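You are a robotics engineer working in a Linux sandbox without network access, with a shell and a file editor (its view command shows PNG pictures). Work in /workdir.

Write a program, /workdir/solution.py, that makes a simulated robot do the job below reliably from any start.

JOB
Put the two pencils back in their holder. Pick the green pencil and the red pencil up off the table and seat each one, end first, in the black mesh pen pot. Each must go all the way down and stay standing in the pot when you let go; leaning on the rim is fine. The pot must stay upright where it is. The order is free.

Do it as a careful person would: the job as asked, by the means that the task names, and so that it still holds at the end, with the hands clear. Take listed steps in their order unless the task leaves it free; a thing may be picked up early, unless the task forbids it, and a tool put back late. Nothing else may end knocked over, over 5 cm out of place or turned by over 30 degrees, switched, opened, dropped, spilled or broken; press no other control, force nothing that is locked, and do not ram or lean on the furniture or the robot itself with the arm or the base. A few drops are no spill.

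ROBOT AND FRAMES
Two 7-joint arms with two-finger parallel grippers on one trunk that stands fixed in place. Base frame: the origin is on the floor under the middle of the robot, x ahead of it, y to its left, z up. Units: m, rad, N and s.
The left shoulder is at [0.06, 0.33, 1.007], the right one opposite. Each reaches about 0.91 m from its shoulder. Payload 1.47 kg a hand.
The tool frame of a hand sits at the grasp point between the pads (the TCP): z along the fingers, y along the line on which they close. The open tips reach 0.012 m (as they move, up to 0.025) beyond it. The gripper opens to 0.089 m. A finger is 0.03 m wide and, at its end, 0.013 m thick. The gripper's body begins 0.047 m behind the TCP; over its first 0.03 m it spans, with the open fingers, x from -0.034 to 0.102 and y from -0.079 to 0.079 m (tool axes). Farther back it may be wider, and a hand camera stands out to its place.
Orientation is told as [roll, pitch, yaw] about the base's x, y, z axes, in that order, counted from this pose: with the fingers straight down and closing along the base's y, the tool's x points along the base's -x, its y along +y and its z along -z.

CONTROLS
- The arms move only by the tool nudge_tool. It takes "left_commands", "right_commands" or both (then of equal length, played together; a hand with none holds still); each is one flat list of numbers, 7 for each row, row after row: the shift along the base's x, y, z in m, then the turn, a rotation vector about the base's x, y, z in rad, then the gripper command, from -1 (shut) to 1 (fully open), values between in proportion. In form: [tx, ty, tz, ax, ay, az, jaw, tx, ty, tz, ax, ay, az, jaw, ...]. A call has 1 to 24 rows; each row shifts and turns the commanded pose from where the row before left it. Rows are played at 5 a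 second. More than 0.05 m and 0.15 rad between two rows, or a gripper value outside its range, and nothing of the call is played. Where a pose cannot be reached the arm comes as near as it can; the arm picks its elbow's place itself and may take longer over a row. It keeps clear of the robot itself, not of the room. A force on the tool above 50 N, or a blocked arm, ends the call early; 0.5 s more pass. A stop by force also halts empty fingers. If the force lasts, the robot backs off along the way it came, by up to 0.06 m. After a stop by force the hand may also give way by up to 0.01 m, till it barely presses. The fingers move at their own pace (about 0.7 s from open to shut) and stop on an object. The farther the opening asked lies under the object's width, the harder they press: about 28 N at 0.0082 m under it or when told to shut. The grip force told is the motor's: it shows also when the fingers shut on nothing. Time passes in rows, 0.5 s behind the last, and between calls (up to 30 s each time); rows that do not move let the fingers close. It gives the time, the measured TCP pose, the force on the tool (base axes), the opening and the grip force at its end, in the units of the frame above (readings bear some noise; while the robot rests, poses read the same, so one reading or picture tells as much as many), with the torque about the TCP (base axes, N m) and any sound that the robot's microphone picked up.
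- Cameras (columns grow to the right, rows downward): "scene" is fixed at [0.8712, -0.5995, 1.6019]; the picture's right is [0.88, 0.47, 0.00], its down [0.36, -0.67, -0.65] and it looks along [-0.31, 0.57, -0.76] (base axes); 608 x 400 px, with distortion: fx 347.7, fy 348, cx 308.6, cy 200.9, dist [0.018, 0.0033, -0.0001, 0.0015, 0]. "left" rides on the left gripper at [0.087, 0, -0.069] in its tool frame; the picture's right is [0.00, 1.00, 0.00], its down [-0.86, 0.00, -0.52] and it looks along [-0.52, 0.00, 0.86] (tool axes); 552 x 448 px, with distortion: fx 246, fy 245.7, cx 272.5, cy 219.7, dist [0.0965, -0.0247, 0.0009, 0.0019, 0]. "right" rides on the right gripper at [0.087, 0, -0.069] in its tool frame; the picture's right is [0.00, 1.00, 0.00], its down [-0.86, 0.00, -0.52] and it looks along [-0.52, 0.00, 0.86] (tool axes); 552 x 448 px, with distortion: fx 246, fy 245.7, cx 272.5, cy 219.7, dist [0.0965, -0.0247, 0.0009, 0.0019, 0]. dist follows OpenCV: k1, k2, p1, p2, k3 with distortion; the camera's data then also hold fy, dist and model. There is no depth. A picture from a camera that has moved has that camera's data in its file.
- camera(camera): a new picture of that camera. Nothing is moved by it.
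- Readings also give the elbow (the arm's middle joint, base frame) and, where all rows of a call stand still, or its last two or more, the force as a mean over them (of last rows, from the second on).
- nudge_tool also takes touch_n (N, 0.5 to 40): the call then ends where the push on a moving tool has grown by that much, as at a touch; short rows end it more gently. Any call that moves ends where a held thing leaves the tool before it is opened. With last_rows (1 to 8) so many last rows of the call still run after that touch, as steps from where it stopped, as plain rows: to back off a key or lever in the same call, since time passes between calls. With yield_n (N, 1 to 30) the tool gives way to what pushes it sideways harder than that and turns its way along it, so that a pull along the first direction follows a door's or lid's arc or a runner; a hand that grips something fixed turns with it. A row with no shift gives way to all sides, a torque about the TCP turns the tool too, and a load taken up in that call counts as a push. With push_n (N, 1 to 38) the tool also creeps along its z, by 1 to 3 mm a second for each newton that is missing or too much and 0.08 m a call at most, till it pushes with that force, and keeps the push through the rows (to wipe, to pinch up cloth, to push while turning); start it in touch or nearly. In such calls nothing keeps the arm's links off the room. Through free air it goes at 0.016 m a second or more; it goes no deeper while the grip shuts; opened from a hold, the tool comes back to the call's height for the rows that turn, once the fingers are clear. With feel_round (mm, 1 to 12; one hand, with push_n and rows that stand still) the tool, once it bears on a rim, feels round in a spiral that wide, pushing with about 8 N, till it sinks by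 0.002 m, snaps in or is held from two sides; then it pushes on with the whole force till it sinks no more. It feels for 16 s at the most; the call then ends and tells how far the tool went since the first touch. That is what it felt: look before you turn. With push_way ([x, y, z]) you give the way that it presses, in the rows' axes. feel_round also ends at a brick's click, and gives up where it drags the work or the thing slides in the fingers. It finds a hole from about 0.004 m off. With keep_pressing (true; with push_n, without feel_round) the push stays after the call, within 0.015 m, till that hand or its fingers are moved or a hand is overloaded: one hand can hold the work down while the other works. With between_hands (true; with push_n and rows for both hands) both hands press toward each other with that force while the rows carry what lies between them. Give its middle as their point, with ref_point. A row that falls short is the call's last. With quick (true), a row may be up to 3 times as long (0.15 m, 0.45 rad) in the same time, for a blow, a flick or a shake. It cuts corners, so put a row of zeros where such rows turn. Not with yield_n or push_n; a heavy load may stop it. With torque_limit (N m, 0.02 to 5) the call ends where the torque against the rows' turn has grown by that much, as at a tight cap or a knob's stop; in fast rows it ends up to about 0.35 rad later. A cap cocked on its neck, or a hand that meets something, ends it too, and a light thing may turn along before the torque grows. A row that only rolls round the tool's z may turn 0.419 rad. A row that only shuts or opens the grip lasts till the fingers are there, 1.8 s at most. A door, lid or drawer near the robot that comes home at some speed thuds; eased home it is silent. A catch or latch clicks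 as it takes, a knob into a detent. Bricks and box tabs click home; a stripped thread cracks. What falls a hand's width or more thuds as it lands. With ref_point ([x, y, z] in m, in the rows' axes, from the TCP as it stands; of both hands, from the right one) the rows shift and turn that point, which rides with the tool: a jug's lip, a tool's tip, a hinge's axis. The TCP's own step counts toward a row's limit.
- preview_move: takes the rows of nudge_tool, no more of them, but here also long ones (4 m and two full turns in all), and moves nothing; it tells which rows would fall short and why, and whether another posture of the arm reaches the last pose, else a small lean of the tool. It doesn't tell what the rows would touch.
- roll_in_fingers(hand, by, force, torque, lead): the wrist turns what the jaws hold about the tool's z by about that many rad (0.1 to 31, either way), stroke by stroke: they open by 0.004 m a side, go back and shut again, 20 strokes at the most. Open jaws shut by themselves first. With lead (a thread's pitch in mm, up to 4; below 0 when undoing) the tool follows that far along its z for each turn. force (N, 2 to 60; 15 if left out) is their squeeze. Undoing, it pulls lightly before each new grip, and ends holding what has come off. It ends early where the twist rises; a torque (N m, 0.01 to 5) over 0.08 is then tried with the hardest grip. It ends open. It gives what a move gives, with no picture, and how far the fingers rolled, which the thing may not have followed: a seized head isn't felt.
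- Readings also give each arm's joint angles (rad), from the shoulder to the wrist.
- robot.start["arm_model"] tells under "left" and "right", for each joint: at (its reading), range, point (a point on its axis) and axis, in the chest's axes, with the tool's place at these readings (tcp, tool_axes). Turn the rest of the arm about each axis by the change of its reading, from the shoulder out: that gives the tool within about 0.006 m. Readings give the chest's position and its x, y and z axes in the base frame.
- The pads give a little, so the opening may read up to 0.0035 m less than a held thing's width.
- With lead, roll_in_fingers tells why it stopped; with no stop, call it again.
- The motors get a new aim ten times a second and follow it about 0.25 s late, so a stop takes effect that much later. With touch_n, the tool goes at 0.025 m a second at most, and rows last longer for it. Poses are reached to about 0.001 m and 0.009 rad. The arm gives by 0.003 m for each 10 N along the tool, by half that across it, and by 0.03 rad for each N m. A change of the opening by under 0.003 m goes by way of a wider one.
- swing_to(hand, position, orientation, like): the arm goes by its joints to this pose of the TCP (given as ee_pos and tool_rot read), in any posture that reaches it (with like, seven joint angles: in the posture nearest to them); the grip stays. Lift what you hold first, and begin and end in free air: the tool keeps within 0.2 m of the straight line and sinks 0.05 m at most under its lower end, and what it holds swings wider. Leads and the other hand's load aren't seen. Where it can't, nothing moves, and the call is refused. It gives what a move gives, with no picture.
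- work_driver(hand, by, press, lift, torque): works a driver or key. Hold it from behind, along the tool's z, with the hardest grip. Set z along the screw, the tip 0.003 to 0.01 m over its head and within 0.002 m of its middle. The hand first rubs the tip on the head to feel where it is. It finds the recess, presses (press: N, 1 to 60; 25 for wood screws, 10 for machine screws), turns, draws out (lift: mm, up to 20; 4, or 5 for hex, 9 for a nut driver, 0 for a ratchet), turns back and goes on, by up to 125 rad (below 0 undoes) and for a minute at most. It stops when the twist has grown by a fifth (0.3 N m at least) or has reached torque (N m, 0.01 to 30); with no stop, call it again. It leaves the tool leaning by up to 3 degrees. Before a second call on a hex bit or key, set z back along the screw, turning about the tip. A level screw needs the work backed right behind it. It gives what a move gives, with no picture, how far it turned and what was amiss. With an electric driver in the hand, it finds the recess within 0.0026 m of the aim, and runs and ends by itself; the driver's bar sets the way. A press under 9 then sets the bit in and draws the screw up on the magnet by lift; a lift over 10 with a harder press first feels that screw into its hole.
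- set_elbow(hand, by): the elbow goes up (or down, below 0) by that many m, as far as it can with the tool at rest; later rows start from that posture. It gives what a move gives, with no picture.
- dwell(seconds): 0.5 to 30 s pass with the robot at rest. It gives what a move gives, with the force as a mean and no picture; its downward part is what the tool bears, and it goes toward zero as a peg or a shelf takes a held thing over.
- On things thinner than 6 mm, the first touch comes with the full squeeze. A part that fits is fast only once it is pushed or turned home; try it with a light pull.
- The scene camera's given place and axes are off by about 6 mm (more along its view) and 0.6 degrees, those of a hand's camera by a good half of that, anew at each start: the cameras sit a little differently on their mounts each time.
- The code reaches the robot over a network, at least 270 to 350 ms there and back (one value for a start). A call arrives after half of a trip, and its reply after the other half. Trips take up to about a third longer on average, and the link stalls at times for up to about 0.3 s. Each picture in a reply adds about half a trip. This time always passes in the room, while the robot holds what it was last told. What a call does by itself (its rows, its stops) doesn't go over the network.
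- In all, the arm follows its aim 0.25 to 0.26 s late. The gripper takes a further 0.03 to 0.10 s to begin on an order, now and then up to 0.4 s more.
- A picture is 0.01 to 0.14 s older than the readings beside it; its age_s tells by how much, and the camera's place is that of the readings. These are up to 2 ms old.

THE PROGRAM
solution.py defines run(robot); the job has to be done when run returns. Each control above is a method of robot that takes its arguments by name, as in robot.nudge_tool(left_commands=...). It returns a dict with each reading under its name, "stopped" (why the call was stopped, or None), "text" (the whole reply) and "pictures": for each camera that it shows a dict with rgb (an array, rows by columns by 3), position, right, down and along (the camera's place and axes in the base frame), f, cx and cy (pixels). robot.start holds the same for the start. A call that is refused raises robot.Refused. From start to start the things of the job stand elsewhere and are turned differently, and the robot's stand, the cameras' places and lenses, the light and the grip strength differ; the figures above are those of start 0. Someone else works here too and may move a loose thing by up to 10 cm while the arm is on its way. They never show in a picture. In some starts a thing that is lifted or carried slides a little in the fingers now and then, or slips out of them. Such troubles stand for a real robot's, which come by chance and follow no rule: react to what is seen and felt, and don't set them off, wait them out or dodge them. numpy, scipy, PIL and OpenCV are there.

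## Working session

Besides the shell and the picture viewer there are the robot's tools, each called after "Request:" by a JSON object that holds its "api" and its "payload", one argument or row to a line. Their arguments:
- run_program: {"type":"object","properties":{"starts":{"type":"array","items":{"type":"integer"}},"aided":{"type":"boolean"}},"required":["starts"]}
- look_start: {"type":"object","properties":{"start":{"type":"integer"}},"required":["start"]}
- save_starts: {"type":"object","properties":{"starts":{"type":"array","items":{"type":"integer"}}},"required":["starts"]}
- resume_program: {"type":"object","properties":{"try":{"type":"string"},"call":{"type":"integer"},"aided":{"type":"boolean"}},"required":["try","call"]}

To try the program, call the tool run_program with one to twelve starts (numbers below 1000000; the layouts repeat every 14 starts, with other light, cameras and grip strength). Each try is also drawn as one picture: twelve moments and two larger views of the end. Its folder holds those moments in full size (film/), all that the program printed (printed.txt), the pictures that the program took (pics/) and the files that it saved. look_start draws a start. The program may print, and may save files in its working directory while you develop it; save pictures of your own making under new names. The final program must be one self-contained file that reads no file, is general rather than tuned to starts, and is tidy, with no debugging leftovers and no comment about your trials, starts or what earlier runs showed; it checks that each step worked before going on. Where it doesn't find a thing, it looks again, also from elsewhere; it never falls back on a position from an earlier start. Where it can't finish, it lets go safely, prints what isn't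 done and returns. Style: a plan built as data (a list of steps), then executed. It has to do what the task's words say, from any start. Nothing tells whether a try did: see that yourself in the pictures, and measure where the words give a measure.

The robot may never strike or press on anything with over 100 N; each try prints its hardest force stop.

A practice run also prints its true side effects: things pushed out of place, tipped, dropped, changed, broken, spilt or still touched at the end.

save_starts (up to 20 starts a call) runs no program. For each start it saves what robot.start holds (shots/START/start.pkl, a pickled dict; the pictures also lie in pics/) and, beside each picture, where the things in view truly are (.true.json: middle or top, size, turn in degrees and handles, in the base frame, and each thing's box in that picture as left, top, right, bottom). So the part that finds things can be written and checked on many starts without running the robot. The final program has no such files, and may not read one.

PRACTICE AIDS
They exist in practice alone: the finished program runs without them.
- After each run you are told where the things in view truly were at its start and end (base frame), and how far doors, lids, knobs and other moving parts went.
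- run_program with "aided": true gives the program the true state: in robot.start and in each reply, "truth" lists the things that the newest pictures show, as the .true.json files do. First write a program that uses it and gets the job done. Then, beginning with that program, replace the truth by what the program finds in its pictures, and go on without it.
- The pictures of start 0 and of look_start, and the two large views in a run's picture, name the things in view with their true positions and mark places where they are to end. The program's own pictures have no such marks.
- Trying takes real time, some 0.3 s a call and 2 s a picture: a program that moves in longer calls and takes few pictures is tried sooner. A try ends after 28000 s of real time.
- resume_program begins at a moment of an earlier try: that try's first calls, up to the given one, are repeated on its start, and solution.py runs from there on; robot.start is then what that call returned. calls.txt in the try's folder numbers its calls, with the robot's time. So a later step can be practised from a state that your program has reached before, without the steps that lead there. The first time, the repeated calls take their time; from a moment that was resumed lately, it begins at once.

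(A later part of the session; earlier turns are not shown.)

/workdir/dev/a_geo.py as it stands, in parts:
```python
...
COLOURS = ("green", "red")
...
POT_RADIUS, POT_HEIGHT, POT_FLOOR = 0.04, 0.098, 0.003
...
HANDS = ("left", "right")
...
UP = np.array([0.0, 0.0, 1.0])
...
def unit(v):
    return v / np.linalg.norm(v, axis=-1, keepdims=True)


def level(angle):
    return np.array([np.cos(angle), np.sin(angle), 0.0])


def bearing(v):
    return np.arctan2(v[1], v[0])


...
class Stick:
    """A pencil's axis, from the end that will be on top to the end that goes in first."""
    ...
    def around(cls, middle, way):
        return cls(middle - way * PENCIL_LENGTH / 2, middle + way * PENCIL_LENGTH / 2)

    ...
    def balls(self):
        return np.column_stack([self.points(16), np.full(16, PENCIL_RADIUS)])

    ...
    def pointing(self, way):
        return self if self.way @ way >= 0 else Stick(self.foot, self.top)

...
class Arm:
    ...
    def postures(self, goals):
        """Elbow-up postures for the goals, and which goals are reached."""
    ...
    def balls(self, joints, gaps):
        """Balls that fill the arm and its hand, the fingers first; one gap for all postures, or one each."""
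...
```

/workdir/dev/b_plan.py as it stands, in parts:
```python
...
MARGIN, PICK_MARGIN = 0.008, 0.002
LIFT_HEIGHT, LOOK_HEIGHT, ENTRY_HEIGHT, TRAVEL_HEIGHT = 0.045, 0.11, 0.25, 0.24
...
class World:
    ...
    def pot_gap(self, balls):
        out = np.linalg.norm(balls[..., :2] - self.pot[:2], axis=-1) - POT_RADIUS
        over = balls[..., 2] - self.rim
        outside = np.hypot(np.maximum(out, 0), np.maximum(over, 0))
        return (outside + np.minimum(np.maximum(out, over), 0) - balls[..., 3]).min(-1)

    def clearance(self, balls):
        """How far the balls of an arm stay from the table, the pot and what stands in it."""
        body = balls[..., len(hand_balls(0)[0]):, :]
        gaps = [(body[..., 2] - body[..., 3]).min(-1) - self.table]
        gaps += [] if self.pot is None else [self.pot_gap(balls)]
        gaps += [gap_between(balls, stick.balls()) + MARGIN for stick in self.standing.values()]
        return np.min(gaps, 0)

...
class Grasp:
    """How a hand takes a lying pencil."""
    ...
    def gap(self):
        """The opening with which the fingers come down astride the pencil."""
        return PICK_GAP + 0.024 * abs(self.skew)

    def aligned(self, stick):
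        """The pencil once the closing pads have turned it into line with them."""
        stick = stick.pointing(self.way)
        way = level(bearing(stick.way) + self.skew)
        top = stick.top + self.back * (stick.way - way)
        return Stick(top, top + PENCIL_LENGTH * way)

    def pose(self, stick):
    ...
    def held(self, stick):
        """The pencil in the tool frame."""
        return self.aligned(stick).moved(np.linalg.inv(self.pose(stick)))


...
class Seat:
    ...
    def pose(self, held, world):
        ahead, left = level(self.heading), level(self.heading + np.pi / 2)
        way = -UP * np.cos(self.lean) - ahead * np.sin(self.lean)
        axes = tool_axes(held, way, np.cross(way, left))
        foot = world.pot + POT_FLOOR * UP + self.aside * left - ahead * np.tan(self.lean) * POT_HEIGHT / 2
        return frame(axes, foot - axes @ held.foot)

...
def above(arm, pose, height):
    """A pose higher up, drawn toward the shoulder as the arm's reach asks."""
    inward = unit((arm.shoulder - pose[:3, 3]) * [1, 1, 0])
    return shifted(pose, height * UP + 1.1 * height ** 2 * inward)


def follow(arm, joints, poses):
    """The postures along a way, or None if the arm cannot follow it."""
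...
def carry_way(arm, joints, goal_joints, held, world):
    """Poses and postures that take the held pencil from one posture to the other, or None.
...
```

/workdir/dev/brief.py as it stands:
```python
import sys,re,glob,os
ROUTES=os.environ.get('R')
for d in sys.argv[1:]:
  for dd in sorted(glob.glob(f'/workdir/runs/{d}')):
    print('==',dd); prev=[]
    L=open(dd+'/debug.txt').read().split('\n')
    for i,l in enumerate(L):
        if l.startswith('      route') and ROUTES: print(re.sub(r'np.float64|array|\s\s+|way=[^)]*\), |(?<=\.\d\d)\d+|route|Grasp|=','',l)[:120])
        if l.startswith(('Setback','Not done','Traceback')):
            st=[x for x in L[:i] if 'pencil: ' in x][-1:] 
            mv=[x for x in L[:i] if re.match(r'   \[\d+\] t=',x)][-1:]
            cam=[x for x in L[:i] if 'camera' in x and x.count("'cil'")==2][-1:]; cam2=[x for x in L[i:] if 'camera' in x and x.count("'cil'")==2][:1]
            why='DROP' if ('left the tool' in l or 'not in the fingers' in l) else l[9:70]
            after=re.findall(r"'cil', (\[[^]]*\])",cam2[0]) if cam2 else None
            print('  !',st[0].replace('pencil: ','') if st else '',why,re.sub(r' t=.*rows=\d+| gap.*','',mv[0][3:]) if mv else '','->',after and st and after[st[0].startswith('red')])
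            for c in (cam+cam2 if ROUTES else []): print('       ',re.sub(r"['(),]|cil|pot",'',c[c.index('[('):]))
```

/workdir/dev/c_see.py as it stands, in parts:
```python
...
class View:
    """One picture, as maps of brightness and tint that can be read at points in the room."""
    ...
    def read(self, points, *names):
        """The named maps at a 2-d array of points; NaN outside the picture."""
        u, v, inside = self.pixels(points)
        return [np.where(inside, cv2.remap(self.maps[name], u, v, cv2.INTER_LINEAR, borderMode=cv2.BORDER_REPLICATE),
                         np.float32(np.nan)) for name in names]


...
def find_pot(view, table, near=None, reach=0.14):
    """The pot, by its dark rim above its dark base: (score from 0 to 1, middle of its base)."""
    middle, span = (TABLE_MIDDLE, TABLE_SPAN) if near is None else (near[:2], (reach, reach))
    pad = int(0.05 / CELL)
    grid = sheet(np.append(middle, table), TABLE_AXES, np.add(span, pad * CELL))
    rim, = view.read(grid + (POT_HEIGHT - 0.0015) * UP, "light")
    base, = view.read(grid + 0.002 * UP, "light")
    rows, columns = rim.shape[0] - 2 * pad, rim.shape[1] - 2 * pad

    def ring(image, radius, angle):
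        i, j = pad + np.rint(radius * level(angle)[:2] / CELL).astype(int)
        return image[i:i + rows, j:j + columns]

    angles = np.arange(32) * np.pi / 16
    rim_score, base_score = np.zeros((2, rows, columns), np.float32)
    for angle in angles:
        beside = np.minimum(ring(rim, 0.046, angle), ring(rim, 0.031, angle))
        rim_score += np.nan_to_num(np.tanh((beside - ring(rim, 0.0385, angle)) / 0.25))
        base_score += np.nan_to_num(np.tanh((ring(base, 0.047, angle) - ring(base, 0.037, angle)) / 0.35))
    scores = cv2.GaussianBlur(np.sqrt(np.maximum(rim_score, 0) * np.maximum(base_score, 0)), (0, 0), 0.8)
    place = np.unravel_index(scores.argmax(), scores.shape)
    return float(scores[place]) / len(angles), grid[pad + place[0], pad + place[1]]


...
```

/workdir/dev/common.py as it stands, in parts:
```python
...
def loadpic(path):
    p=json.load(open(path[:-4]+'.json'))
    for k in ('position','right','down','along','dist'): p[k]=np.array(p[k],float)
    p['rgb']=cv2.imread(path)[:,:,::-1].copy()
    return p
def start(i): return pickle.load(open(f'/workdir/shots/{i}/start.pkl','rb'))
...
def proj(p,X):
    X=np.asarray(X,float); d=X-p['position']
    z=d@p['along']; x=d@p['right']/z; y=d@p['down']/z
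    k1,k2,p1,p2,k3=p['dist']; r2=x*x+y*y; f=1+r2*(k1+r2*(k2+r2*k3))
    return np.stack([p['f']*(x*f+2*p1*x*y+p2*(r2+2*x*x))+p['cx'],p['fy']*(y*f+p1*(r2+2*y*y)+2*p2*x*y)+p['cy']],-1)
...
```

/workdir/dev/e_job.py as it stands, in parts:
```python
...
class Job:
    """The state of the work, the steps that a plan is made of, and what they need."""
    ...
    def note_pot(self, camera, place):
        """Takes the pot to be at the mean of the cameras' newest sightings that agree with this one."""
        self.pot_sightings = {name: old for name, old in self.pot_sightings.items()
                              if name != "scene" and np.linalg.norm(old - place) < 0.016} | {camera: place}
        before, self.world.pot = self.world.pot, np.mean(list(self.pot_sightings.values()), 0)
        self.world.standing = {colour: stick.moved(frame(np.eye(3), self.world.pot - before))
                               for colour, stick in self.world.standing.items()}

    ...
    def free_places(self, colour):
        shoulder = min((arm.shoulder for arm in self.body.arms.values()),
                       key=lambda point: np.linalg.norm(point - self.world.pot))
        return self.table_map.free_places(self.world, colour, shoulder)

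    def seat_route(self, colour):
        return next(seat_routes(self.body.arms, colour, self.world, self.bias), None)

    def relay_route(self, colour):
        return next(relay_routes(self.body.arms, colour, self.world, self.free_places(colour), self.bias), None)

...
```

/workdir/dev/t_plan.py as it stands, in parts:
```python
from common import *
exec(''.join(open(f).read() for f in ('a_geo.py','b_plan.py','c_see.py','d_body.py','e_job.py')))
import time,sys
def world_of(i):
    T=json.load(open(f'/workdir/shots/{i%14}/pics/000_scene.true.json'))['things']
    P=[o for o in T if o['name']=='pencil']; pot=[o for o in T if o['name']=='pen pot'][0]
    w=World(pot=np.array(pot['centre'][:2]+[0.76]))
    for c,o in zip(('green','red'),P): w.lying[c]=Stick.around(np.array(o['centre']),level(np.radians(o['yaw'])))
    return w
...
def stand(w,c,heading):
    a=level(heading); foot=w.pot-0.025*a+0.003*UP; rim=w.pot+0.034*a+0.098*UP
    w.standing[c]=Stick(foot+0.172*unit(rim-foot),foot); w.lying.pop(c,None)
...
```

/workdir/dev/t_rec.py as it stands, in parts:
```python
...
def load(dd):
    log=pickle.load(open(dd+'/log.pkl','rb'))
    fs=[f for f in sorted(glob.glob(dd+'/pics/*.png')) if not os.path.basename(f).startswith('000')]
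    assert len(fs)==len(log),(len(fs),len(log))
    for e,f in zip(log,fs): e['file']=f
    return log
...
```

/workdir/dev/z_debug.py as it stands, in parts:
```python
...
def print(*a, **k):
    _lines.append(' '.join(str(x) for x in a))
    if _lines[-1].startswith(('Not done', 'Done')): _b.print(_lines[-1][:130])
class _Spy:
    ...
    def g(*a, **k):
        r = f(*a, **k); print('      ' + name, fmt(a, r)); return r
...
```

```bash
cd /workdir; python dev/brief.py '010_*'
```

```text
== /workdir/runs/010_start42
== /workdir/runs/010_start43
== /workdir/runs/010_start44
  ! green approach the chosen grasp no longer fits [21] [0.7663, 0.0575, 0.9008] -> [0.822, 0.057, 0.764]
== /workdir/runs/010_start45
  ! red approach the way is out of reach [13] [0.7524, -0.4552, 0.8939] -> [0.835, -0.429, 0.764]
  ! green confirm_standing  the red pencil is not in the pot [69] [0.4527, -0.4306, 1.1451] -> None
== /workdir/runs/010_start46
== /workdir/runs/010_start47
== /workdir/runs/010_start48
== /workdir/runs/010_start49
  ! red approach the way is out of reach [18] [0.7715, -0.2811, 0.8985] -> [0.874, -0.3, 0.764]
== /workdir/runs/010_start50
  ! green take DROP [13] [0.5967, 0.2634, 0.8325] -> [0.631, 0.237, 0.764]
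  ! green carry DROP [41] [0.6828, 0.2205, 0.9453] -> [0.69, 0.215, 0.764]
  ! red carry DROP [107] [0.7162, -0.228, 0.8674] -> [0.674, -0.328, 0.764]
  ! red carry DROP [146] [0.7477, -0.0597, 0.9409] -> [0.741, -0.112, 0.764]
== /workdir/runs/010_start51
== /workdir/runs/010_start52
  ! red carry DROP [16] [0.7889, -0.2427, 0.9339] -> [0.772, -0.211, 0.764]
  ! red carry DROP [41] [0.8552, -0.1754, 1.0188] -> [0.918, -0.155, 0.764]
  ! green confirm_standing  the red pencil is not in the pot [117] [0.4526, -0.43, 1.1455] -> None
== /workdir/runs/010_start53
```

```bash
cd /workdir; grep -v "find_pot\|find_standing\|find_lying.* green" runs/010_start45/debug.txt | awk '/way is out of reach/{f=1} f' | grep -v "nudge_tool" | cut -c1-170 | sed 's/np.float64//g' | grep -n "red\|Setback\|route" | head -24; echo; grep -n "camera" runs/010_start47/debug.txt | sed "s/[(),']//g" | cut -c1-140 | sed -n '8,22p'
```

```text
1:Setback: the way is out of reach
7:      find_lying left red 0.13 [ 0.8259 -0.3901] 93
8:      find_lying right red 0.98 [ 0.8332 -0.4192] 94
9:      find_lying scene red 0.95 [ 0.8338 -0.4261] 94
11:      route right Grasp(way=array([ 0.5969, -0.8023, -0.    ]), tilt=0.5, flip=-1, back=0.04, skew=0.33) Seat(heading=(1.0004503092088748), lean=0.25, aside=0.0
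38:      find_lying left red 0.32 [ 1.0547 -0.5326] 134
39:      find_lying right red 0.98 [ 0.8331 -0.4202] 94
40:      find_lying scene red 0.95 [ 0.8338 -0.4261] 94
45:      find_lying left red 0.32 [ 1.0553 -0.5317] 134
46:      find_lying right red 0.98 [ 0.8331 -0.4192] 94
47:      find_lying scene red 0.95 [ 0.8338 -0.4261] 94
52:      find_lying left red 0.32 [ 1.0575 -0.5332] 134
53:      find_lying right red 0.98 [ 0.833  -0.4192] 94
54:      find_lying scene red 0.95 [ 0.8338 -0.4261] 94
57:Not done: the red pencil is not in the pot

56:   [24] camera right [cil [0.67 -0.06 0.848] -80.0 76 pot [0.681 -0.048 0.809] -154.0 0 cil [0.58 -0.066 0.764] -87.0 0]
65:   [30] camera left [cil [0.683 -0.064 0.836] -71.0 55 pot [0.681 -0.048 0.809] -154.0 0 cil [0.58 -0.066 0.764] -87.0 0]
66:   [31] camera right [cil [0.683 -0.064 0.836] -71.0 55 pot [0.681 -0.048 0.809] -154.0 0 cil [0.58 -0.066 0.764] -87.0 0]
67:   [32] camera scene [cil [0.683 -0.064 0.836] -71.0 55 pot [0.681 -0.048 0.809] -154.0 0 cil [0.58 -0.066 0.764] -87.0 0]
91:   [36] camera left [cil [0.683 -0.064 0.836] -71.0 55 pot [0.681 -0.048 0.809] -154.0 0 cil [0.58 -0.066 0.764] -87.0 0]
92:   [37] camera right [cil [0.683 -0.064 0.836] -71.0 55 pot [0.681 -0.048 0.809] -154.0 0 cil [0.58 -0.066 0.764] -87.0 0]
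98:   [41] camera left [cil [0.683 -0.064 0.836] -71.0 55 pot [0.681 -0.048 0.809] -154.0 0 cil [0.58 -0.066 0.764] -87.0 0]
99:   [42] camera right [cil [0.683 -0.064 0.836] -71.0 55 pot [0.681 -0.048 0.809] -154.0 0 cil [0.58 -0.066 0.764] -87.0 0]
107:   [46] camera right [cil [0.683 -0.064 0.836] -71.0 55 pot [0.681 -0.048 0.809] -154.0 0 cil [0.582 -0.064 0.809] -87.0 10]
112:   [49] camera right [cil [0.683 -0.064 0.836] -71.0 55 pot [0.681 -0.048 0.809] -154.0 0 cil [0.683 -0.039 1.022] -48.0 84]
115:   [50] camera right [cil [0.683 -0.064 0.836] -71.0 55 pot [0.681 -0.048 0.809] -154.0 0 cil [0.683 -0.039 1.023] -48.0 84]
119:   [53] camera right [cil [0.683 -0.064 0.836] -71.0 55 pot [0.681 -0.048 0.809] -154.0 0 cil [0.683 -0.055 1.021] -43.0 84]
126:   [57] camera right [cil [0.684 -0.069 0.836] -70.0 56 pot [0.682 -0.053 0.809] -153.0 0 cil [0.683 -0.054 0.899] -47.0 84]
130:   [60] camera right [cil [0.687 -0.072 0.836] -51.0 62 pot [0.682 -0.055 0.809] -152.0 0 cil [0.683 -0.053 0.85] -46.0 84]
139:   [66] camera left [cil [0.687 -0.073 0.836] -51.0 62 pot [0.682 -0.055 0.809] -152.0 0 cil [0.698 -0.062 0.836] -43.0 56]
```

View /workdir/runs/010_start52/film.png

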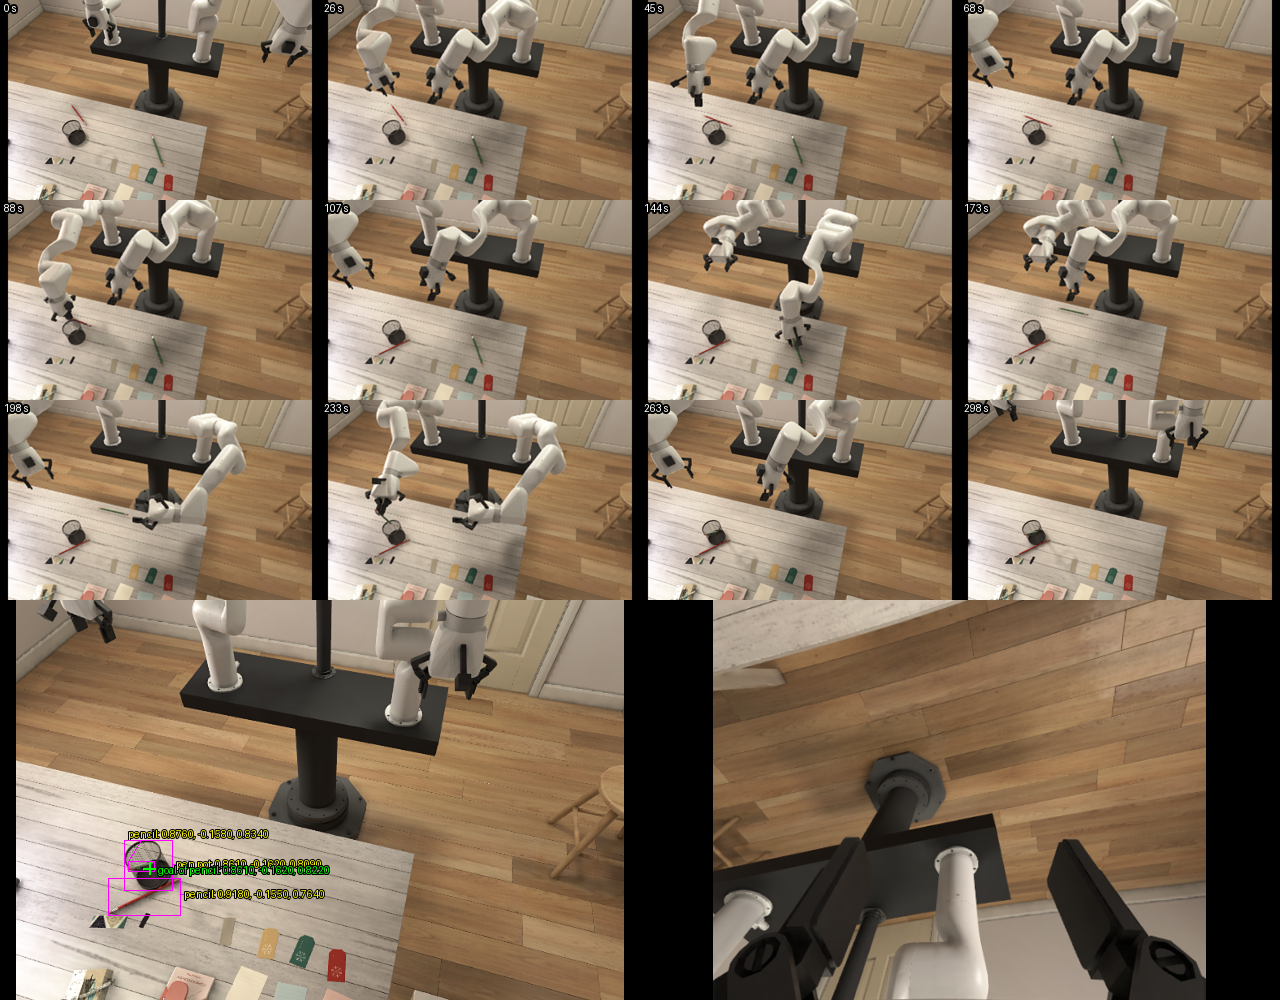

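```bash
cd /workdir; sed -n '65,131p' runs/010_start47/debug.txt | grep -v "find_lying\|camera" | sed 's/np.float64//g; s/ q \[.*\]//' | awk '!s[$0]++' | cut -c1-170
```

```text
      find_pot left 0.59 [ 0.672 -0.044]
      find_pot right 0.57 [ 0.666 -0.054]
      find_pot scene 0.45 [ 0.682 -0.052]
      find_pot left 0.61 [ 0.671 -0.043]
      find_pot right 0.58 [ 0.665 -0.053]
      find_pot scene 0.48 [ 0.681 -0.053]
      find_standing green [0.83 0.85 0.87] [ 0.6723 -0.0641  0.8349]
      find_standing red [] [ 0.6658 -0.0325  0.8434]
red pencil: choose_seat
      route left Grasp(way=array([-0.0384,  0.9993,  0.    ]), tilt=0.0, flip=-1, back=0.04, skew=0.0) Seat(heading=(-0.7770230390615152), lean=0.1, aside=0.016)
   [33] t=81.8 swing_to right rows=0 [0.4493, -0.2313, 1.0709] gap 0.089 0.0 F [0.7, -0.2, 0.7]  
   [34] t=86.6 swing_to left rows=0 [0.52, -0.0736, 1.0352] gap 0.0886 0.1 F [0.7, -0.5, -0.5]  
red pencil: approach
   [35] t=88.8 nudge_tool left rows=6 [0.5617, -0.1103, 0.8953] gap 0.0886 0.0 F [0.4, 0.3, -1.0]  
      find_pot right 0.09 [ 0.713 -0.147]
   [38] t=92.1 nudge_tool left rows=3 [0.5617, -0.1101, 0.8951] gap 0.0305 0.0 F [0.3, 0.1, 1.4]  
   [39] t=93.1 nudge_tool left rows=1 [0.5761, -0.1118, 0.8952] gap 0.0305 0.0 F [0.9, -0.3, 0.1]  
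   [40] t=98.2 nudge_tool left rows=21 [0.5862, -0.1198, 0.7985] gap 0.0305 0.0 F [0.5, 0.3, -0.4]  
      find_pot right 0.18 [ 0.713 -0.149]
red pencil: take
   [43] t=102.6 nudge_tool left rows=16 [0.5863, -0.1198, 0.785] gap 0.0305 0.1 F [-0.9, 0.8, -0.1] stopped in row 12 (left hand): the force on the tool changed by as muc
   [44] t=104.5 nudge_tool left rows=3 [0.5862, -0.1197, 0.7853] gap 0.0069 28.7 F [-0.3, -0.4, -0.3]  
   [45] t=106.3 nudge_tool left rows=4 [0.5838, -0.1186, 0.8296] gap 0.0069 27.7 F [-0.1, -0.1, 0.1]  
red pencil: carry
      find_pot right 0.06 [ 0.775 -0.109]
   [47] preview every row is in reach
   [48] t=112.6 nudge_tool left rows=21 [0.6721, -0.0282, 1.0791] gap 0.0069 27.8 F [0.7, -0.4, -0.7]  
red pencil: aim
      find_pot right 0.51 [ 0.669 -0.063]
      find_held 0.73 off 0.0051 mid [-0.046   0.      0.0255] prior [-0.046  0.     0.021]
   [51] preview every row is in reach
   [52] t=119.7 nudge_tool left rows=21 [0.672, -0.0427, 1.0771] gap 0.0069 27.6 F [0.1, -0.6, 0.5]  
      find_pot right 0.52 [ 0.669 -0.063]
      find_held 0.75 off 0.0053 mid [-0.046  -0.      0.0258] prior [-0.046  0.     0.021]
   [54] t=121.4 nudge_tool left rows=1 [0.6713, -0.0436, 1.0785] gap 0.0069 27.6 F [0.1, 0.8, -0.9]  
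red pencil: lower
   [55] t=126.4 nudge_tool left rows=21 [0.6712, -0.0427, 1.0162] gap 0.0069 27.6 F [-0.1, 0.8, 0.0]  
   [56] t=131.2 nudge_tool left rows=20 [0.6712, -0.0435, 0.9556] gap 0.0069 27.7 F [0.4, -0.1, 0.9]  
      find_pot right 0.50 [ 0.669 -0.067]
   [58] t=135.4 nudge_tool left rows=14 [0.6718, -0.0421, 0.915] gap 0.0069 27.9 F [0.0, 1.0, 0.3]  
   [59] t=138.0 nudge_tool left rows=13 [0.6712, -0.0416, 0.9058] gap 0.0069 28.0 F [0.7, -0.2, 1.0] stopped in row 8 (left hand): the force on the tool changed by as muc
      find_pot right 0.47 [ 0.671 -0.069]
```

```bash
cd /workdir; cat > dev/t_pot.py <<'E'
import re,glob,pickle,numpy as np
np.set_printoptions(precision=1,suppress=True,linewidth=200)
runs={}
for d in sorted(glob.glob('/workdir/runs/00[789]_*')+glob.glob('/workdir/runs/01*')):
    log={e['n']:e for e in pickle.load(open(d+'/log.pkl','rb'))}; last={}; rows=[]
    for l in open(d+'/debug.txt'):
        m=re.match(r'   \[(\d+)\] camera (\w+)',l)
        if m: last[m[2]]=log[int(m[1])]
        m=re.match(r'\s+find_pot (\w+) ([\d.]+) \[([^\]]*)\]',l)
        if m and m[1] in last:
            e=last.pop(m[1]); pot=[o for o in e['truth'] if o['name']=='pen pot']
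            if not pot or float(m[2])<.2: continue
            t=np.array(pot[0]['centre'][:2]); p=np.array([float(x) for x in m[3].split()])
            if np.linalg.norm(p-t)<.04: rows.append((m[1],float(m[2]),e['position'],p,t))
    runs[d]=rows
pickle.dump(runs,open('/tmp/pots.pkl','wb'))
R=[]
for d,rows in runs.items():
    for c,s,eye,p,t in rows:
        v=t-eye[:2]; r=np.linalg.norm(v); v/=r; h=eye[2]-.81
        R.append((c=='scene',s,r,h,1000*(p-t)@v,1000*(p-t)@[-v[1],v[0]]))
R=np.array(R,float)
for name,sel in (('scene',R[:,0]==1),('hand',R[:,0]==0),('hand r/h<1',(R[:,0]==0)&(R[:,2]/R[:,3]<1)),('hand 1..1.3',(R[:,0]==0)&(R[:,2]/R[:,3]>1)&(R[:,2]/R[:,3]<1.3)),('hand >1.3',(R[:,0]==0)&(R[:,2]/R[:,3]>1.3))):
    r=R[sel]; print(name,len(r),'r %.2f h %.2f'%(r[:,2].mean(),r[:,3].mean()),'range mean %.1f sd %.1f max %.0f | lat mean %.1f sd %.1f max %.0f'%(r[:,4].mean(),r[:,4].std(),abs(r[:,4]).max(),r[:,5].mean(),r[:,5].std(),abs(r[:,5]).max()))
E
python dev/t_pot.py
```

```text
scene 159 r 0.64 h 0.81 range mean -0.7 sd 11.7 max 31 | lat mean 2.5 sd 6.3 max 18
hand 1105 r 0.33 h 0.24 range mean -6.4 sd 5.0 max 19 | lat mean -0.4 sd 2.9 max 10
hand r/h<1 33 r 0.25 h 0.29 range mean -3.0 sd 4.2 max 9 | lat mean 0.9 sd 3.5 max 6
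hand 1..1.3 5 r 0.33 h 0.30 range mean -4.3 sd 1.6 max 7 | lat mean -0.7 sd 2.6 max 5
hand >1.3 1067 r 0.33 h 0.24 range mean -6.5 sd 4.9 max 19 | lat mean -0.4 sd 2.8 max 10
```

```bash
cd /workdir/dev; cat > t_pot2.py <<'E'
from t_plan import *
import glob,re
rng=np.random.default_rng(0); S=[]
for d in sorted(glob.glob('/workdir/runs/00[789]_*')+glob.glob('/workdir/runs/010*')):
    log=pickle.load(open(d+'/log.pkl','rb'))
    pots=[o['centre'] for e in log for o in e['truth'] if o['name']=='pen pot']
    if np.ptp(pots,axis=0).max()>.002: continue
    t=np.array(pots[0][:2]+[.76]); fs=[f for f in sorted(glob.glob(d+'/pics/*.png')) if 'scene' not in f and '/000' not in f]
    n=0
    for f in rng.permutation(fs):
        v=View('x',loadpic(f)); s,p=find_pot(v,.76,t,.03)
        if s>.4: S.append((v,t)); n+=1
        if n==4: break
print(len(S))
def scan(v,t,z,fn):
    way=unit((t-v.eye)*[1,1,0]); side=np.cross(UP,way)
    a,b=np.meshgrid(np.arange(-30,31)*.001,np.arange(-10,11)*.001)
    c=(t+a.reshape(-1,1)*way+b.reshape(-1,1)*side+z*UP)[:,None]
    dirs=np.array([level(x) for x in np.arange(32)*np.pi/16])
    sc=fn(lambda r:v.read(c+r*dirs,'light')[0]).mean(1); i=np.nanargmax(sc)
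    return a.ravel()[i]*1000,b.ravel()[i]*1000,sc[i]
for name,z,fn in [('rim',z,lambda R,r=r:np.tanh((np.minimum(R(r+.0075),R(r-.0075))-R(r))/.25)) for z in (.0965,.093) for r in (.0385,.04)]+[('base',z,lambda R,r=r:np.tanh((R(r+.005)-R(r-.005))/.35)) for z in (.002,) for r in (.036,.039,.042,.045)]:
    E=np.array([scan(v,t,z,fn) for v,t in S]); print(name,z,fn.__defaults__,E.mean(0).round(2),E.std(0).round(2))
pickle.dump([(v.picture,t) for v,t in S],open('/tmp/potviews.pkl','wb'))
E
python t_pot2.py
```

```text
172Traceback (most recent call last):
  File "/workdir/dev/t_pot2.py", line 23, in <module>
    E=np.array([scan(v,t,z,fn) for v,t in S]); print(name,z,fn.__defaults__,E.mean(0).round(2),E.std(0).round(2))
                ~~~~^^^^^^^^^^
  File "/workdir/dev/t_pot2.py", line 20, in scan
    sc=fn(lambda r:v.read(c+r*dirs,'light')[0]).mean(1); i=np.nanargmax(sc)
                                                           ~~~~~~~~~~~~^^^^
    raise ValueError("All-NaN slice encountered")
ValueError: All-NaN slice encountered
```

```bash
cd /workdir/dev; sed -i "s/sc=fn(lambda r:v.read(c+r\*dirs,'light')\[0\]).mean(1)/sc=np.nan_to_num(fn(lambda r:v.read(c+r*dirs,'light')[0])).mean(1)/" t_pot2.py; python t_pot2.py; python - <<'E'
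from t_plan import *
S=pickle.load(open('/tmp/potviews.pkl','rb')); ims=[]
for p,t in S[3::22][:8]:
    c=proj(p,t+[0,0,.05]); k=5; r=44
    im=cv2.getRectSubPix(p['rgb'],(2*r,2*r),tuple(c)); im=cv2.resize(im,None,fx=k,fy=k,interpolation=cv2.INTER_CUBIC)[:,:,::-1].copy()
    for z in (0,.098):
        for a in np.arange(12)*np.pi/6:
            q=(proj(p,t+.04*level(a)+z*UP)-c+r)*k; cv2.circle(im,tuple(q.astype(int)),2,(0,255,255),-1)
    ims.append(im)
cv2.imwrite('/workdir/m0.png',np.vstack([np.hstack(ims[:4]),np.hstack(ims[4:])]))
E
```

```text
172
rim 0.0965 (0.0385,) [-6.23 -0.54  0.85] [4.86 2.91 0.12]
rim 0.0965 (0.04,) [-6.09 -0.56  0.69] [5.13 3.04 0.19]
rim 0.093 (0.0385,) [-0.52 -0.49  0.85] [4.94 2.99 0.12]
rim 0.093 (0.04,) [-0.22 -0.56  0.8 ] [4.93 3.02 0.14]
base 0.002 (0.036,) [ 7.82 -1.05  0.67] [6.   3.59 0.08]
base 0.002 (0.039,) [ 8.73 -0.54  0.81] [6.29 3.37 0.07]
base 0.002 (0.042,) [ 2.51 -0.24  0.96] [4.33 3.16 0.03]
base 0.002 (0.045,) [ 2.61 -0.32  0.97] [4.32 3.18 0.02]
```

View /workdir/m0.png

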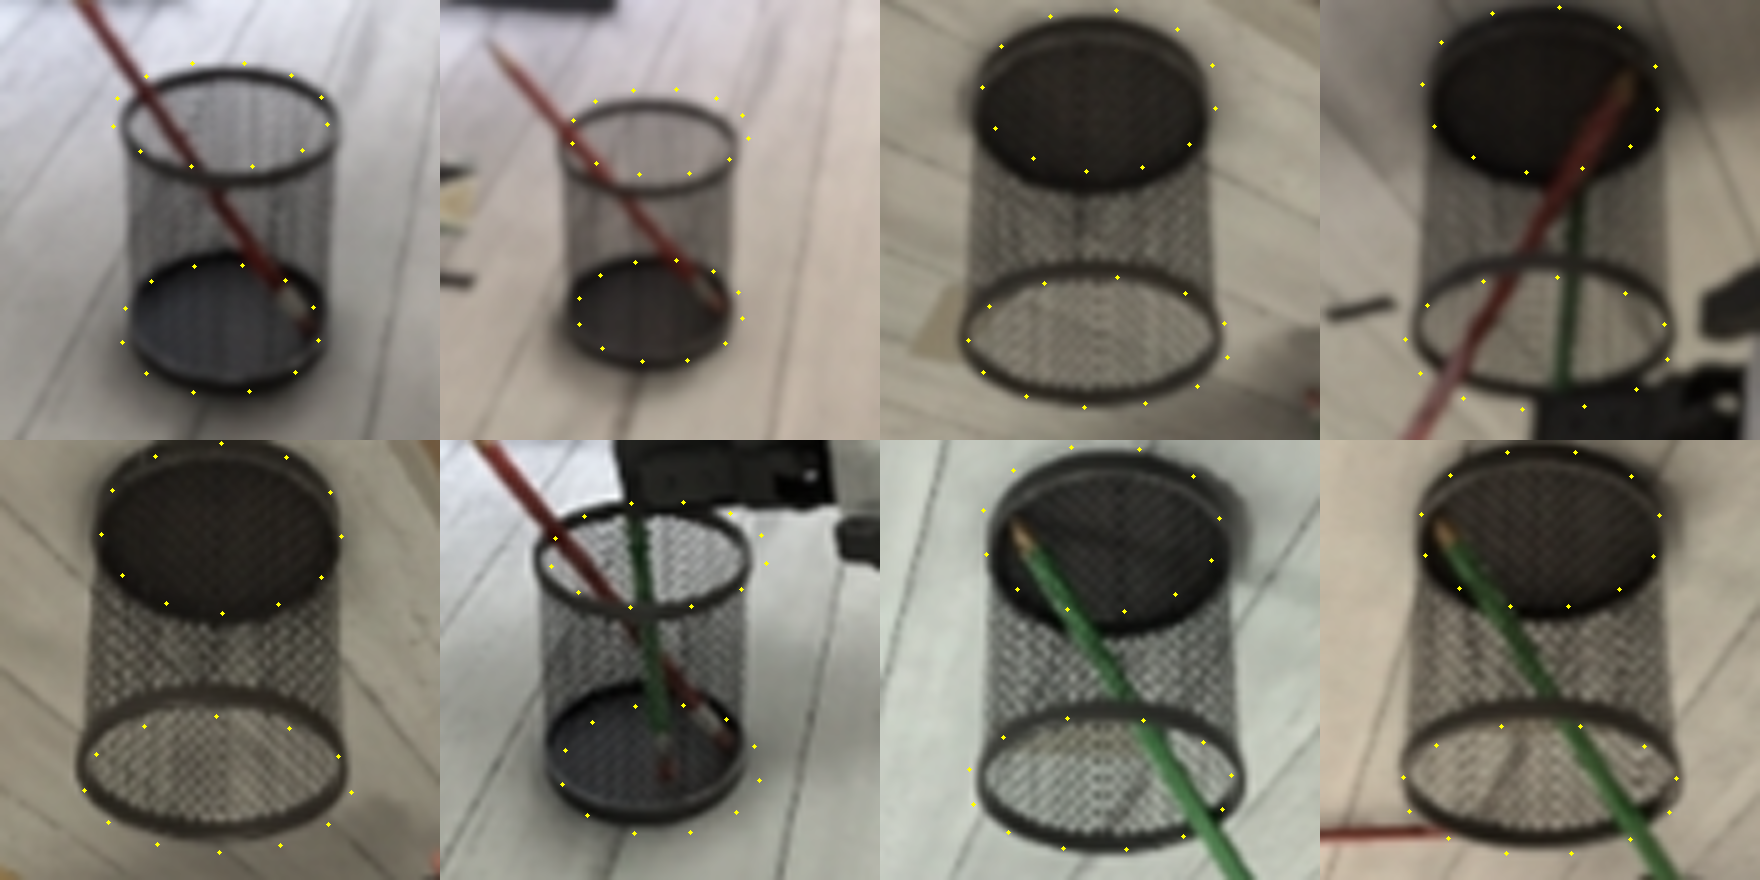

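```bash
cd /workdir/dev; nproc; python - <<'E'
def rep(a,b):
    global s
    assert s.count(a)==1,a
    s=s.replace(a,b)
s=open('c_see.py').read()
rep('(POT_HEIGHT - 0.0015) * UP','(POT_HEIGHT - 0.0048) * UP')
rep('view.read(grid + 0.002 * UP, "light")','view.read(grid + 0.004 * UP, "light")')
open('c_see.py','w').write(s)
s=open('e_job.py').read()
rep('np.linalg.norm(old - place) < 0.016}','np.linalg.norm(old - place) < 0.02}')
open('e_job.py','w').write(s)
E
cat > t_pot3.py <<'E'
from t_plan import *
S=pickle.load(open('/tmp/potviews.pkl','rb')); R=[]
for p,t in S:
    v=View('x',p); s,q=find_pot(v,.76,t,.04); w=unit((t-v.eye)*[1,1,0]); R.append((s,1000*(q-t)@w,1000*(q-t)@np.cross(UP,w)))
R=np.array(R); print(R.mean(0),R.std(0),R[:,0].min())
R=[];F=[]
for i in range(40):
    t=world_of(i).pot
    for c,p in start(i)['pictures'].items():
        v=View(c,p); s,q=find_pot(v,.76)
        (R if np.linalg.norm(q-t)<.04 else F).append((c,round(s,2)))
print('scene hits',sorted(s for c,s in R if c=='scene')[:8],len([1 for c,s in R if c=='scene']),'false',sorted(s for c,s in F)[-8:])
E
python t_pot3.py
cat > t_cov.py <<'E'
import os; os.environ['OMP_NUM_THREADS']='1'; os.environ['OPENBLAS_NUM_THREADS']='1'
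from t_plan import *
from multiprocessing import Pool
cv2.setNumThreads(1)
jobs={}
def case(a):
    i,c,mid,ang,other_in=a
    if i not in jobs: jobs[i]=Job(R(i))
    job=jobs[i]; w=job.world=world_of(i); o=COLOURS[c=='green']
    if other_in: stand(w,o,bearing(w.pot-job.body.arms[HANDS[o=='red']].shoulder))
    st=w.lying[c]=Stick.around(np.array([*mid,.764]),level(ang))
    if w.pot_gap(st.balls())<-0.001 or mid[0]<job.table_map.front_edge+.01: return None
    t=time.time()
    acts=job.steps_for(c) if hasattr(job,'steps_for') else None
    r=job.seat_route(c); kind='direct'
    if r is None: r=job.relay_route(c); kind='relay' if r else 'none'
    if r is None and hasattr(job,'drag_route'): r=job.drag_route(c); kind='drag' if r else 'none'
    return a,kind,round(w.pot_gap(st.balls()),3),round(time.time()-t),r and abs(r.grasp.skew)
def cases(mode):
    rng=np.random.default_rng(5); out=[]
    for i in range(14):
        w=world_of(i)
        for c,st in w.lying.items():
            if mode=='move':
                out+=[(i,c,tuple((st.middle+.095*level(k*np.pi/4+.2))[:2].round(3)),round(bearing(st.way),2),False) for k in range(8)]
            else:
                for k in range(10): out.append((i,c,tuple((w.pot+rng.uniform(.045,.13)*level(rng.uniform(0,6.28)))[:2].round(3)),round(rng.uniform(0,3.14),2),bool(k%2)))
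    return out
if __name__=='__main__':
    mode=sys.argv[1]
    todo=pickle.load(open(f'/tmp/none_{mode}.pkl','rb')) if len(sys.argv)>2 else cases(mode)
    with Pool(os.cpu_count()) as p: res=[r for r in p.map(case,todo,1) if r]
    import collections; print(mode,collections.Counter(r[1] for r in res))
    for r in res:
        if r[1]=='none' or len(sys.argv)>2: print(r[0][0],r[0][1],np.array(r[0][2]),int(np.degrees(r[0][3])),r[0][4],'pot',world_of(r[0][0]).pot[:2],*r[1:])
    if len(sys.argv)==2: pickle.dump([r[0] for r in res if r[1]=='none'],open(f'/tmp/none_{mode}.pkl','wb'))
E
time python t_cov.py move
```

```text
2
[ 0.7804 -0.6654 -0.4871] [0.0777 4.9433 2.9962] 0.5153728127479553
scene hits [0.22, 0.27, 0.32, 0.33, 0.4, 0.47, 0.48, 0.49] 40 false [0.09, 0.09, 0.09, 0.1, 0.1, 0.11, 0.12, 0.14]
move Counter({'direct': 172, 'relay': 13, 'none': 1})
3 red [ 0.858 -0.397] 93 False pot [ 0.784 -0.25 ] none 0.048 4 None
real	2m1.806s
user	3m57.433s
sys	0m1.404s
```

```bash
cd /workdir/dev; time python t_cov.py near
```

```text
near Counter({'direct': 135, 'none': 17, 'relay': 8})
1 green [0.824 0.178] 130 True pot [0.699 0.185] none 0.047 15 None
1 red [0.772 0.18 ] 33 True pot [0.699 0.185] none 0.001 1 None
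2 green [0.694 0.08 ] 8 False pot [0.676 0.02 ] none 0.013 2 None
5 red [ 0.744 -0.053] 53 True pot [ 0.681 -0.048] none 0.01 2 None
6 green [ 0.905 -0.142] 52 True pot [ 0.815 -0.165] none 0.013 2 None
6 green [ 0.924 -0.229] 79 True pot [ 0.815 -0.165] none 0.075 3 None
6 green [ 0.941 -0.148] 33 True pot [ 0.815 -0.165] none 0.019 2 None
6 red [ 0.918 -0.099] 55 False pot [ 0.815 -0.165] none 0.01 2 None
7 red [ 0.796 -0.071] 36 True pot [ 0.677 -0.076] none 0.023 4 None
8 red [0.84  0.175] 159 False pot [0.78 0.13] none 0.019 2 None
10 green [ 0.944 -0.192] 38 False pot [ 0.861 -0.162] none 0.032 4 None
10 green [ 0.878 -0.25 ] 155 False pot [ 0.861 -0.162] none 0.029 4 None
10 red [ 0.909 -0.11 ] 111 True pot [ 0.861 -0.162] none 0.02 1 None
10 red [ 0.925 -0.208] 107 True pot [ 0.861 -0.162] none 0.003 1 None
10 red [ 0.903 -0.225] 87 False pot [ 0.861 -0.162] none 0.001 2 None
12 red [ 0.781 -0.043] 174 True pot [0.762 0.01 ] none 0.007 1 None
13 red [ 0.872 -0.221] 173 False pot [ 0.744 -0.223] none 0.0 3 None
real	2m42.364s
user	5m16.641s
sys	0m1.515s
```

```bash
cd /workdir/dev; cat > t_opt.py <<'E'
from t_plan import *
cases=pickle.load(open('/tmp/none_near.pkl','rb'))+pickle.load(open('/tmp/none_move.pkl','rb'))+[(3,'red',(.833,-.419),np.radians(94),True),(10,'red',(.918,-.155),np.radians(137),False),(10,'red',(.918,-.155),np.radians(137),True)]
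def setup(a,jobs={}):
    i,c,mid,ang,other_in=a
    if i not in jobs: jobs[i]=Job(R(i))
    job=jobs[i]; w=job.world=world_of(i); o=COLOURS[c=='green']
    if other_in: stand(w,o,bearing(w.pot-job.body.arms[HANDS[o=='red']].shoulder))
    w.lying[c]=Stick.around(np.array([*mid,.764]),level(ang))
    return job,w,c
def count(job,w,c,skews,backs,gap,turn):
    st=w.lying[c]; best=-1; n=0
    for arm in job.body.arms.values():
        gs=[Grasp(s*st.way,t,f,b,k) for s,t,f,b,k in itertools.product((1,-1),(0,.25,.5,.7,.9,1.1),(-1,1),backs,skews) if t>=.5 or k==0 or not turn]
        q,ok=arm.postures(np.array([g.pose(st) for g in gs]))
        cl=w.clearance(arm.balls(q,[gap(g) for g in gs]))
        if turn:
            turned=np.array([np.linspace(st.pointing(g.way).balls(),g.aligned(st).balls(),4) for g in gs])
            ok&=w.pot_gap(turned).min(1)>min(w.pot_gap(st.balls()),MARGIN)-.003
        n+=(ok&(cl>.002)).sum(); best=max([best]+list(cl[ok]))
    return f'{n:3d}({1000*best:4.0f})'
if __name__=='__main__':
  for a in cases:
    job,w,c=setup(a); B=(.02,.04,.086,.14); K=(0,.33,-.33,.66,-.66)
    print(a[0],np.array(a[2]),int(np.degrees(a[3])),int(a[4]),'now',count(job,w,c,K,B,lambda g:g.gap,1),'skew',count(job,w,c,(1,-1,1.25,-1.25),B,lambda g:.03+.035*abs(g.skew),1),
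      'press',count(job,w,c,K+(1,-1),(.015,.04,.086,.13,.157),lambda g:0,0),flush=True)
E
python t_opt.py
```

```text
1 [0.824 0.178] 130 1 now  21(  17) skew   4(  25) press  35(  24)
1 [0.772 0.18 ] 33 1 now   0( -14) skew   2(   5) press   5(  15)
2 [0.694 0.08 ] 8 0 now   0(  -0) skew   8(   7) press 132(  33)
5 [ 0.744 -0.053] 53 1 now   0(  -6) skew   8(  18) press  43(  38)
6 [ 0.905 -0.142] 52 1 now   0( -18) skew   0(-1000) press   0(  -2)
6 [ 0.924 -0.229] 79 1 now   2(   4) skew  15(  38) press  12(  38)
6 [ 0.941 -0.148] 33 1 now   0( -23) skew   0( -40) press   0(  -6)
6 [ 0.918 -0.099] 55 0 now   0( -45) skew   0( -41) press   0( -31)
7 [ 0.796 -0.071] 36 1 now   7(  12) skew   2(  27) press  38(  25)
8 [0.84  0.175] 159 0 now   0(  -2) skew   0( -36) press  49(  13)
10 [ 0.944 -0.192] 38 0 now   4(   7) skew   0( -43) press  10(  23)
10 [ 0.878 -0.25 ] 155 0 now  10(  22) skew   7(   4) press  77(  31)
10 [ 0.909 -0.11 ] 111 1 now   0(-1000) skew   1(   4) press   2(   4)
10 [ 0.925 -0.208] 107 1 now   0(-1000) skew   0( -30) press   0( -31)
10 [ 0.903 -0.225] 87 0 now   2(   4) skew  16(  38) press  14(  38)
12 [ 0.781 -0.043] 174 1 now   0(  -2) skew   1(   2) press  86(  27)
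13 [ 0.872 -0.221] 173 0 now   2(   5) skew   2(   4) press   5(  12)
3 [ 0.858 -0.397] 93 0 now   6(  38) skew  63(  42) press  56(  42)
3 [ 0.833 -0.419] 94 1 now  24(  42) skew  78(  42) press  91(  42)
10 [ 0.918 -0.155] 137 0 now   0( -21) skew   0( -45) press   0(  -0)
10 [ 0.918 -0.155] 137 1 now   0( -21) skew   0( -45) press   0(  -0)
```

```bash
cd /workdir/dev; cat > t_why.py <<'E'
import t_plan as T
from t_opt import *
import collections
why=collections.Counter()
def tr(arm, route, stick, world, joints, hover_joints):
    pose = route.grasp.pose(stick); kind=type(route.goal).__name__
    heights = (0.0, LIFT_HEIGHT, LOOK_HEIGHT, 0.18, ENTRY_HEIGHT)
    for k in range(1,6):
        pick = follow(arm, joints, [above(arm, pose, h) for h in heights[:k]])
        if pick is None: why[kind,'follow',heights[k-1]]+=1; return None
    cl=world.clearance(arm.balls(pick, route.grasp.gap))
    if cl.min() < PICK_MARGIN: why[kind,'clear',heights[cl.argmin()]]+=1; return None
    if carry_way(arm,pick[1],hover_joints,route.grasp.held(stick),world) is None: why[kind,'carry']+=1; return None
    r=old(arm, route, stick, world, joints, hover_joints); why[kind,'ok' if r else 'at goal']+=1; return r
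old=T.try_route; T.try_route=tr
for k in map(int,sys.argv[1:]):
    a=cases[k]; job,w,c=setup(a); why.clear(); r=job.seat_route(c) or job.relay_route(c)
    print(k,a[0],np.array(a[2]),bool(r),len(job.free_places(c)),dict(why))
E
python t_why.py 0 5 8 10 11 14 16 17 18
```

```text
0 1 [0.824 0.178] False 164 {('Seat', 'clear', 0.11): 32, ('Seat', 'clear', 0.045): 16, ('Seat', 'carry'): 8, ('Rest', 'carry'): 12, ('Rest', 'clear', 0.045): 16, ('Rest', 'clear', 0.11): 48}
5 6 [ 0.924 -0.229] False 118 {}
8 7 [ 0.796 -0.071] False 90 {('Seat', 'clear', 0.11): 4, ('Rest', 'clear', 0.045): 12, ('Rest', 'clear', 0.11): 4}
10 10 [ 0.944 -0.192] False 138 {('Rest', 'carry'): 12}
11 10 [ 0.878 -0.25 ] False 138 {('Rest', 'carry'): 20}
14 10 [ 0.903 -0.225] False 82 {}
16 13 [ 0.872 -0.221] False 94 {('Rest', 'carry'): 8}
17 3 [ 0.858 -0.397] False 86 {('Rest', 'carry'): 20}
18 3 [ 0.833 -0.419] True 98 {('Rest', 'carry'): 39, ('Rest', 'ok'): 1, ('Seat', 'ok'): 1}
```

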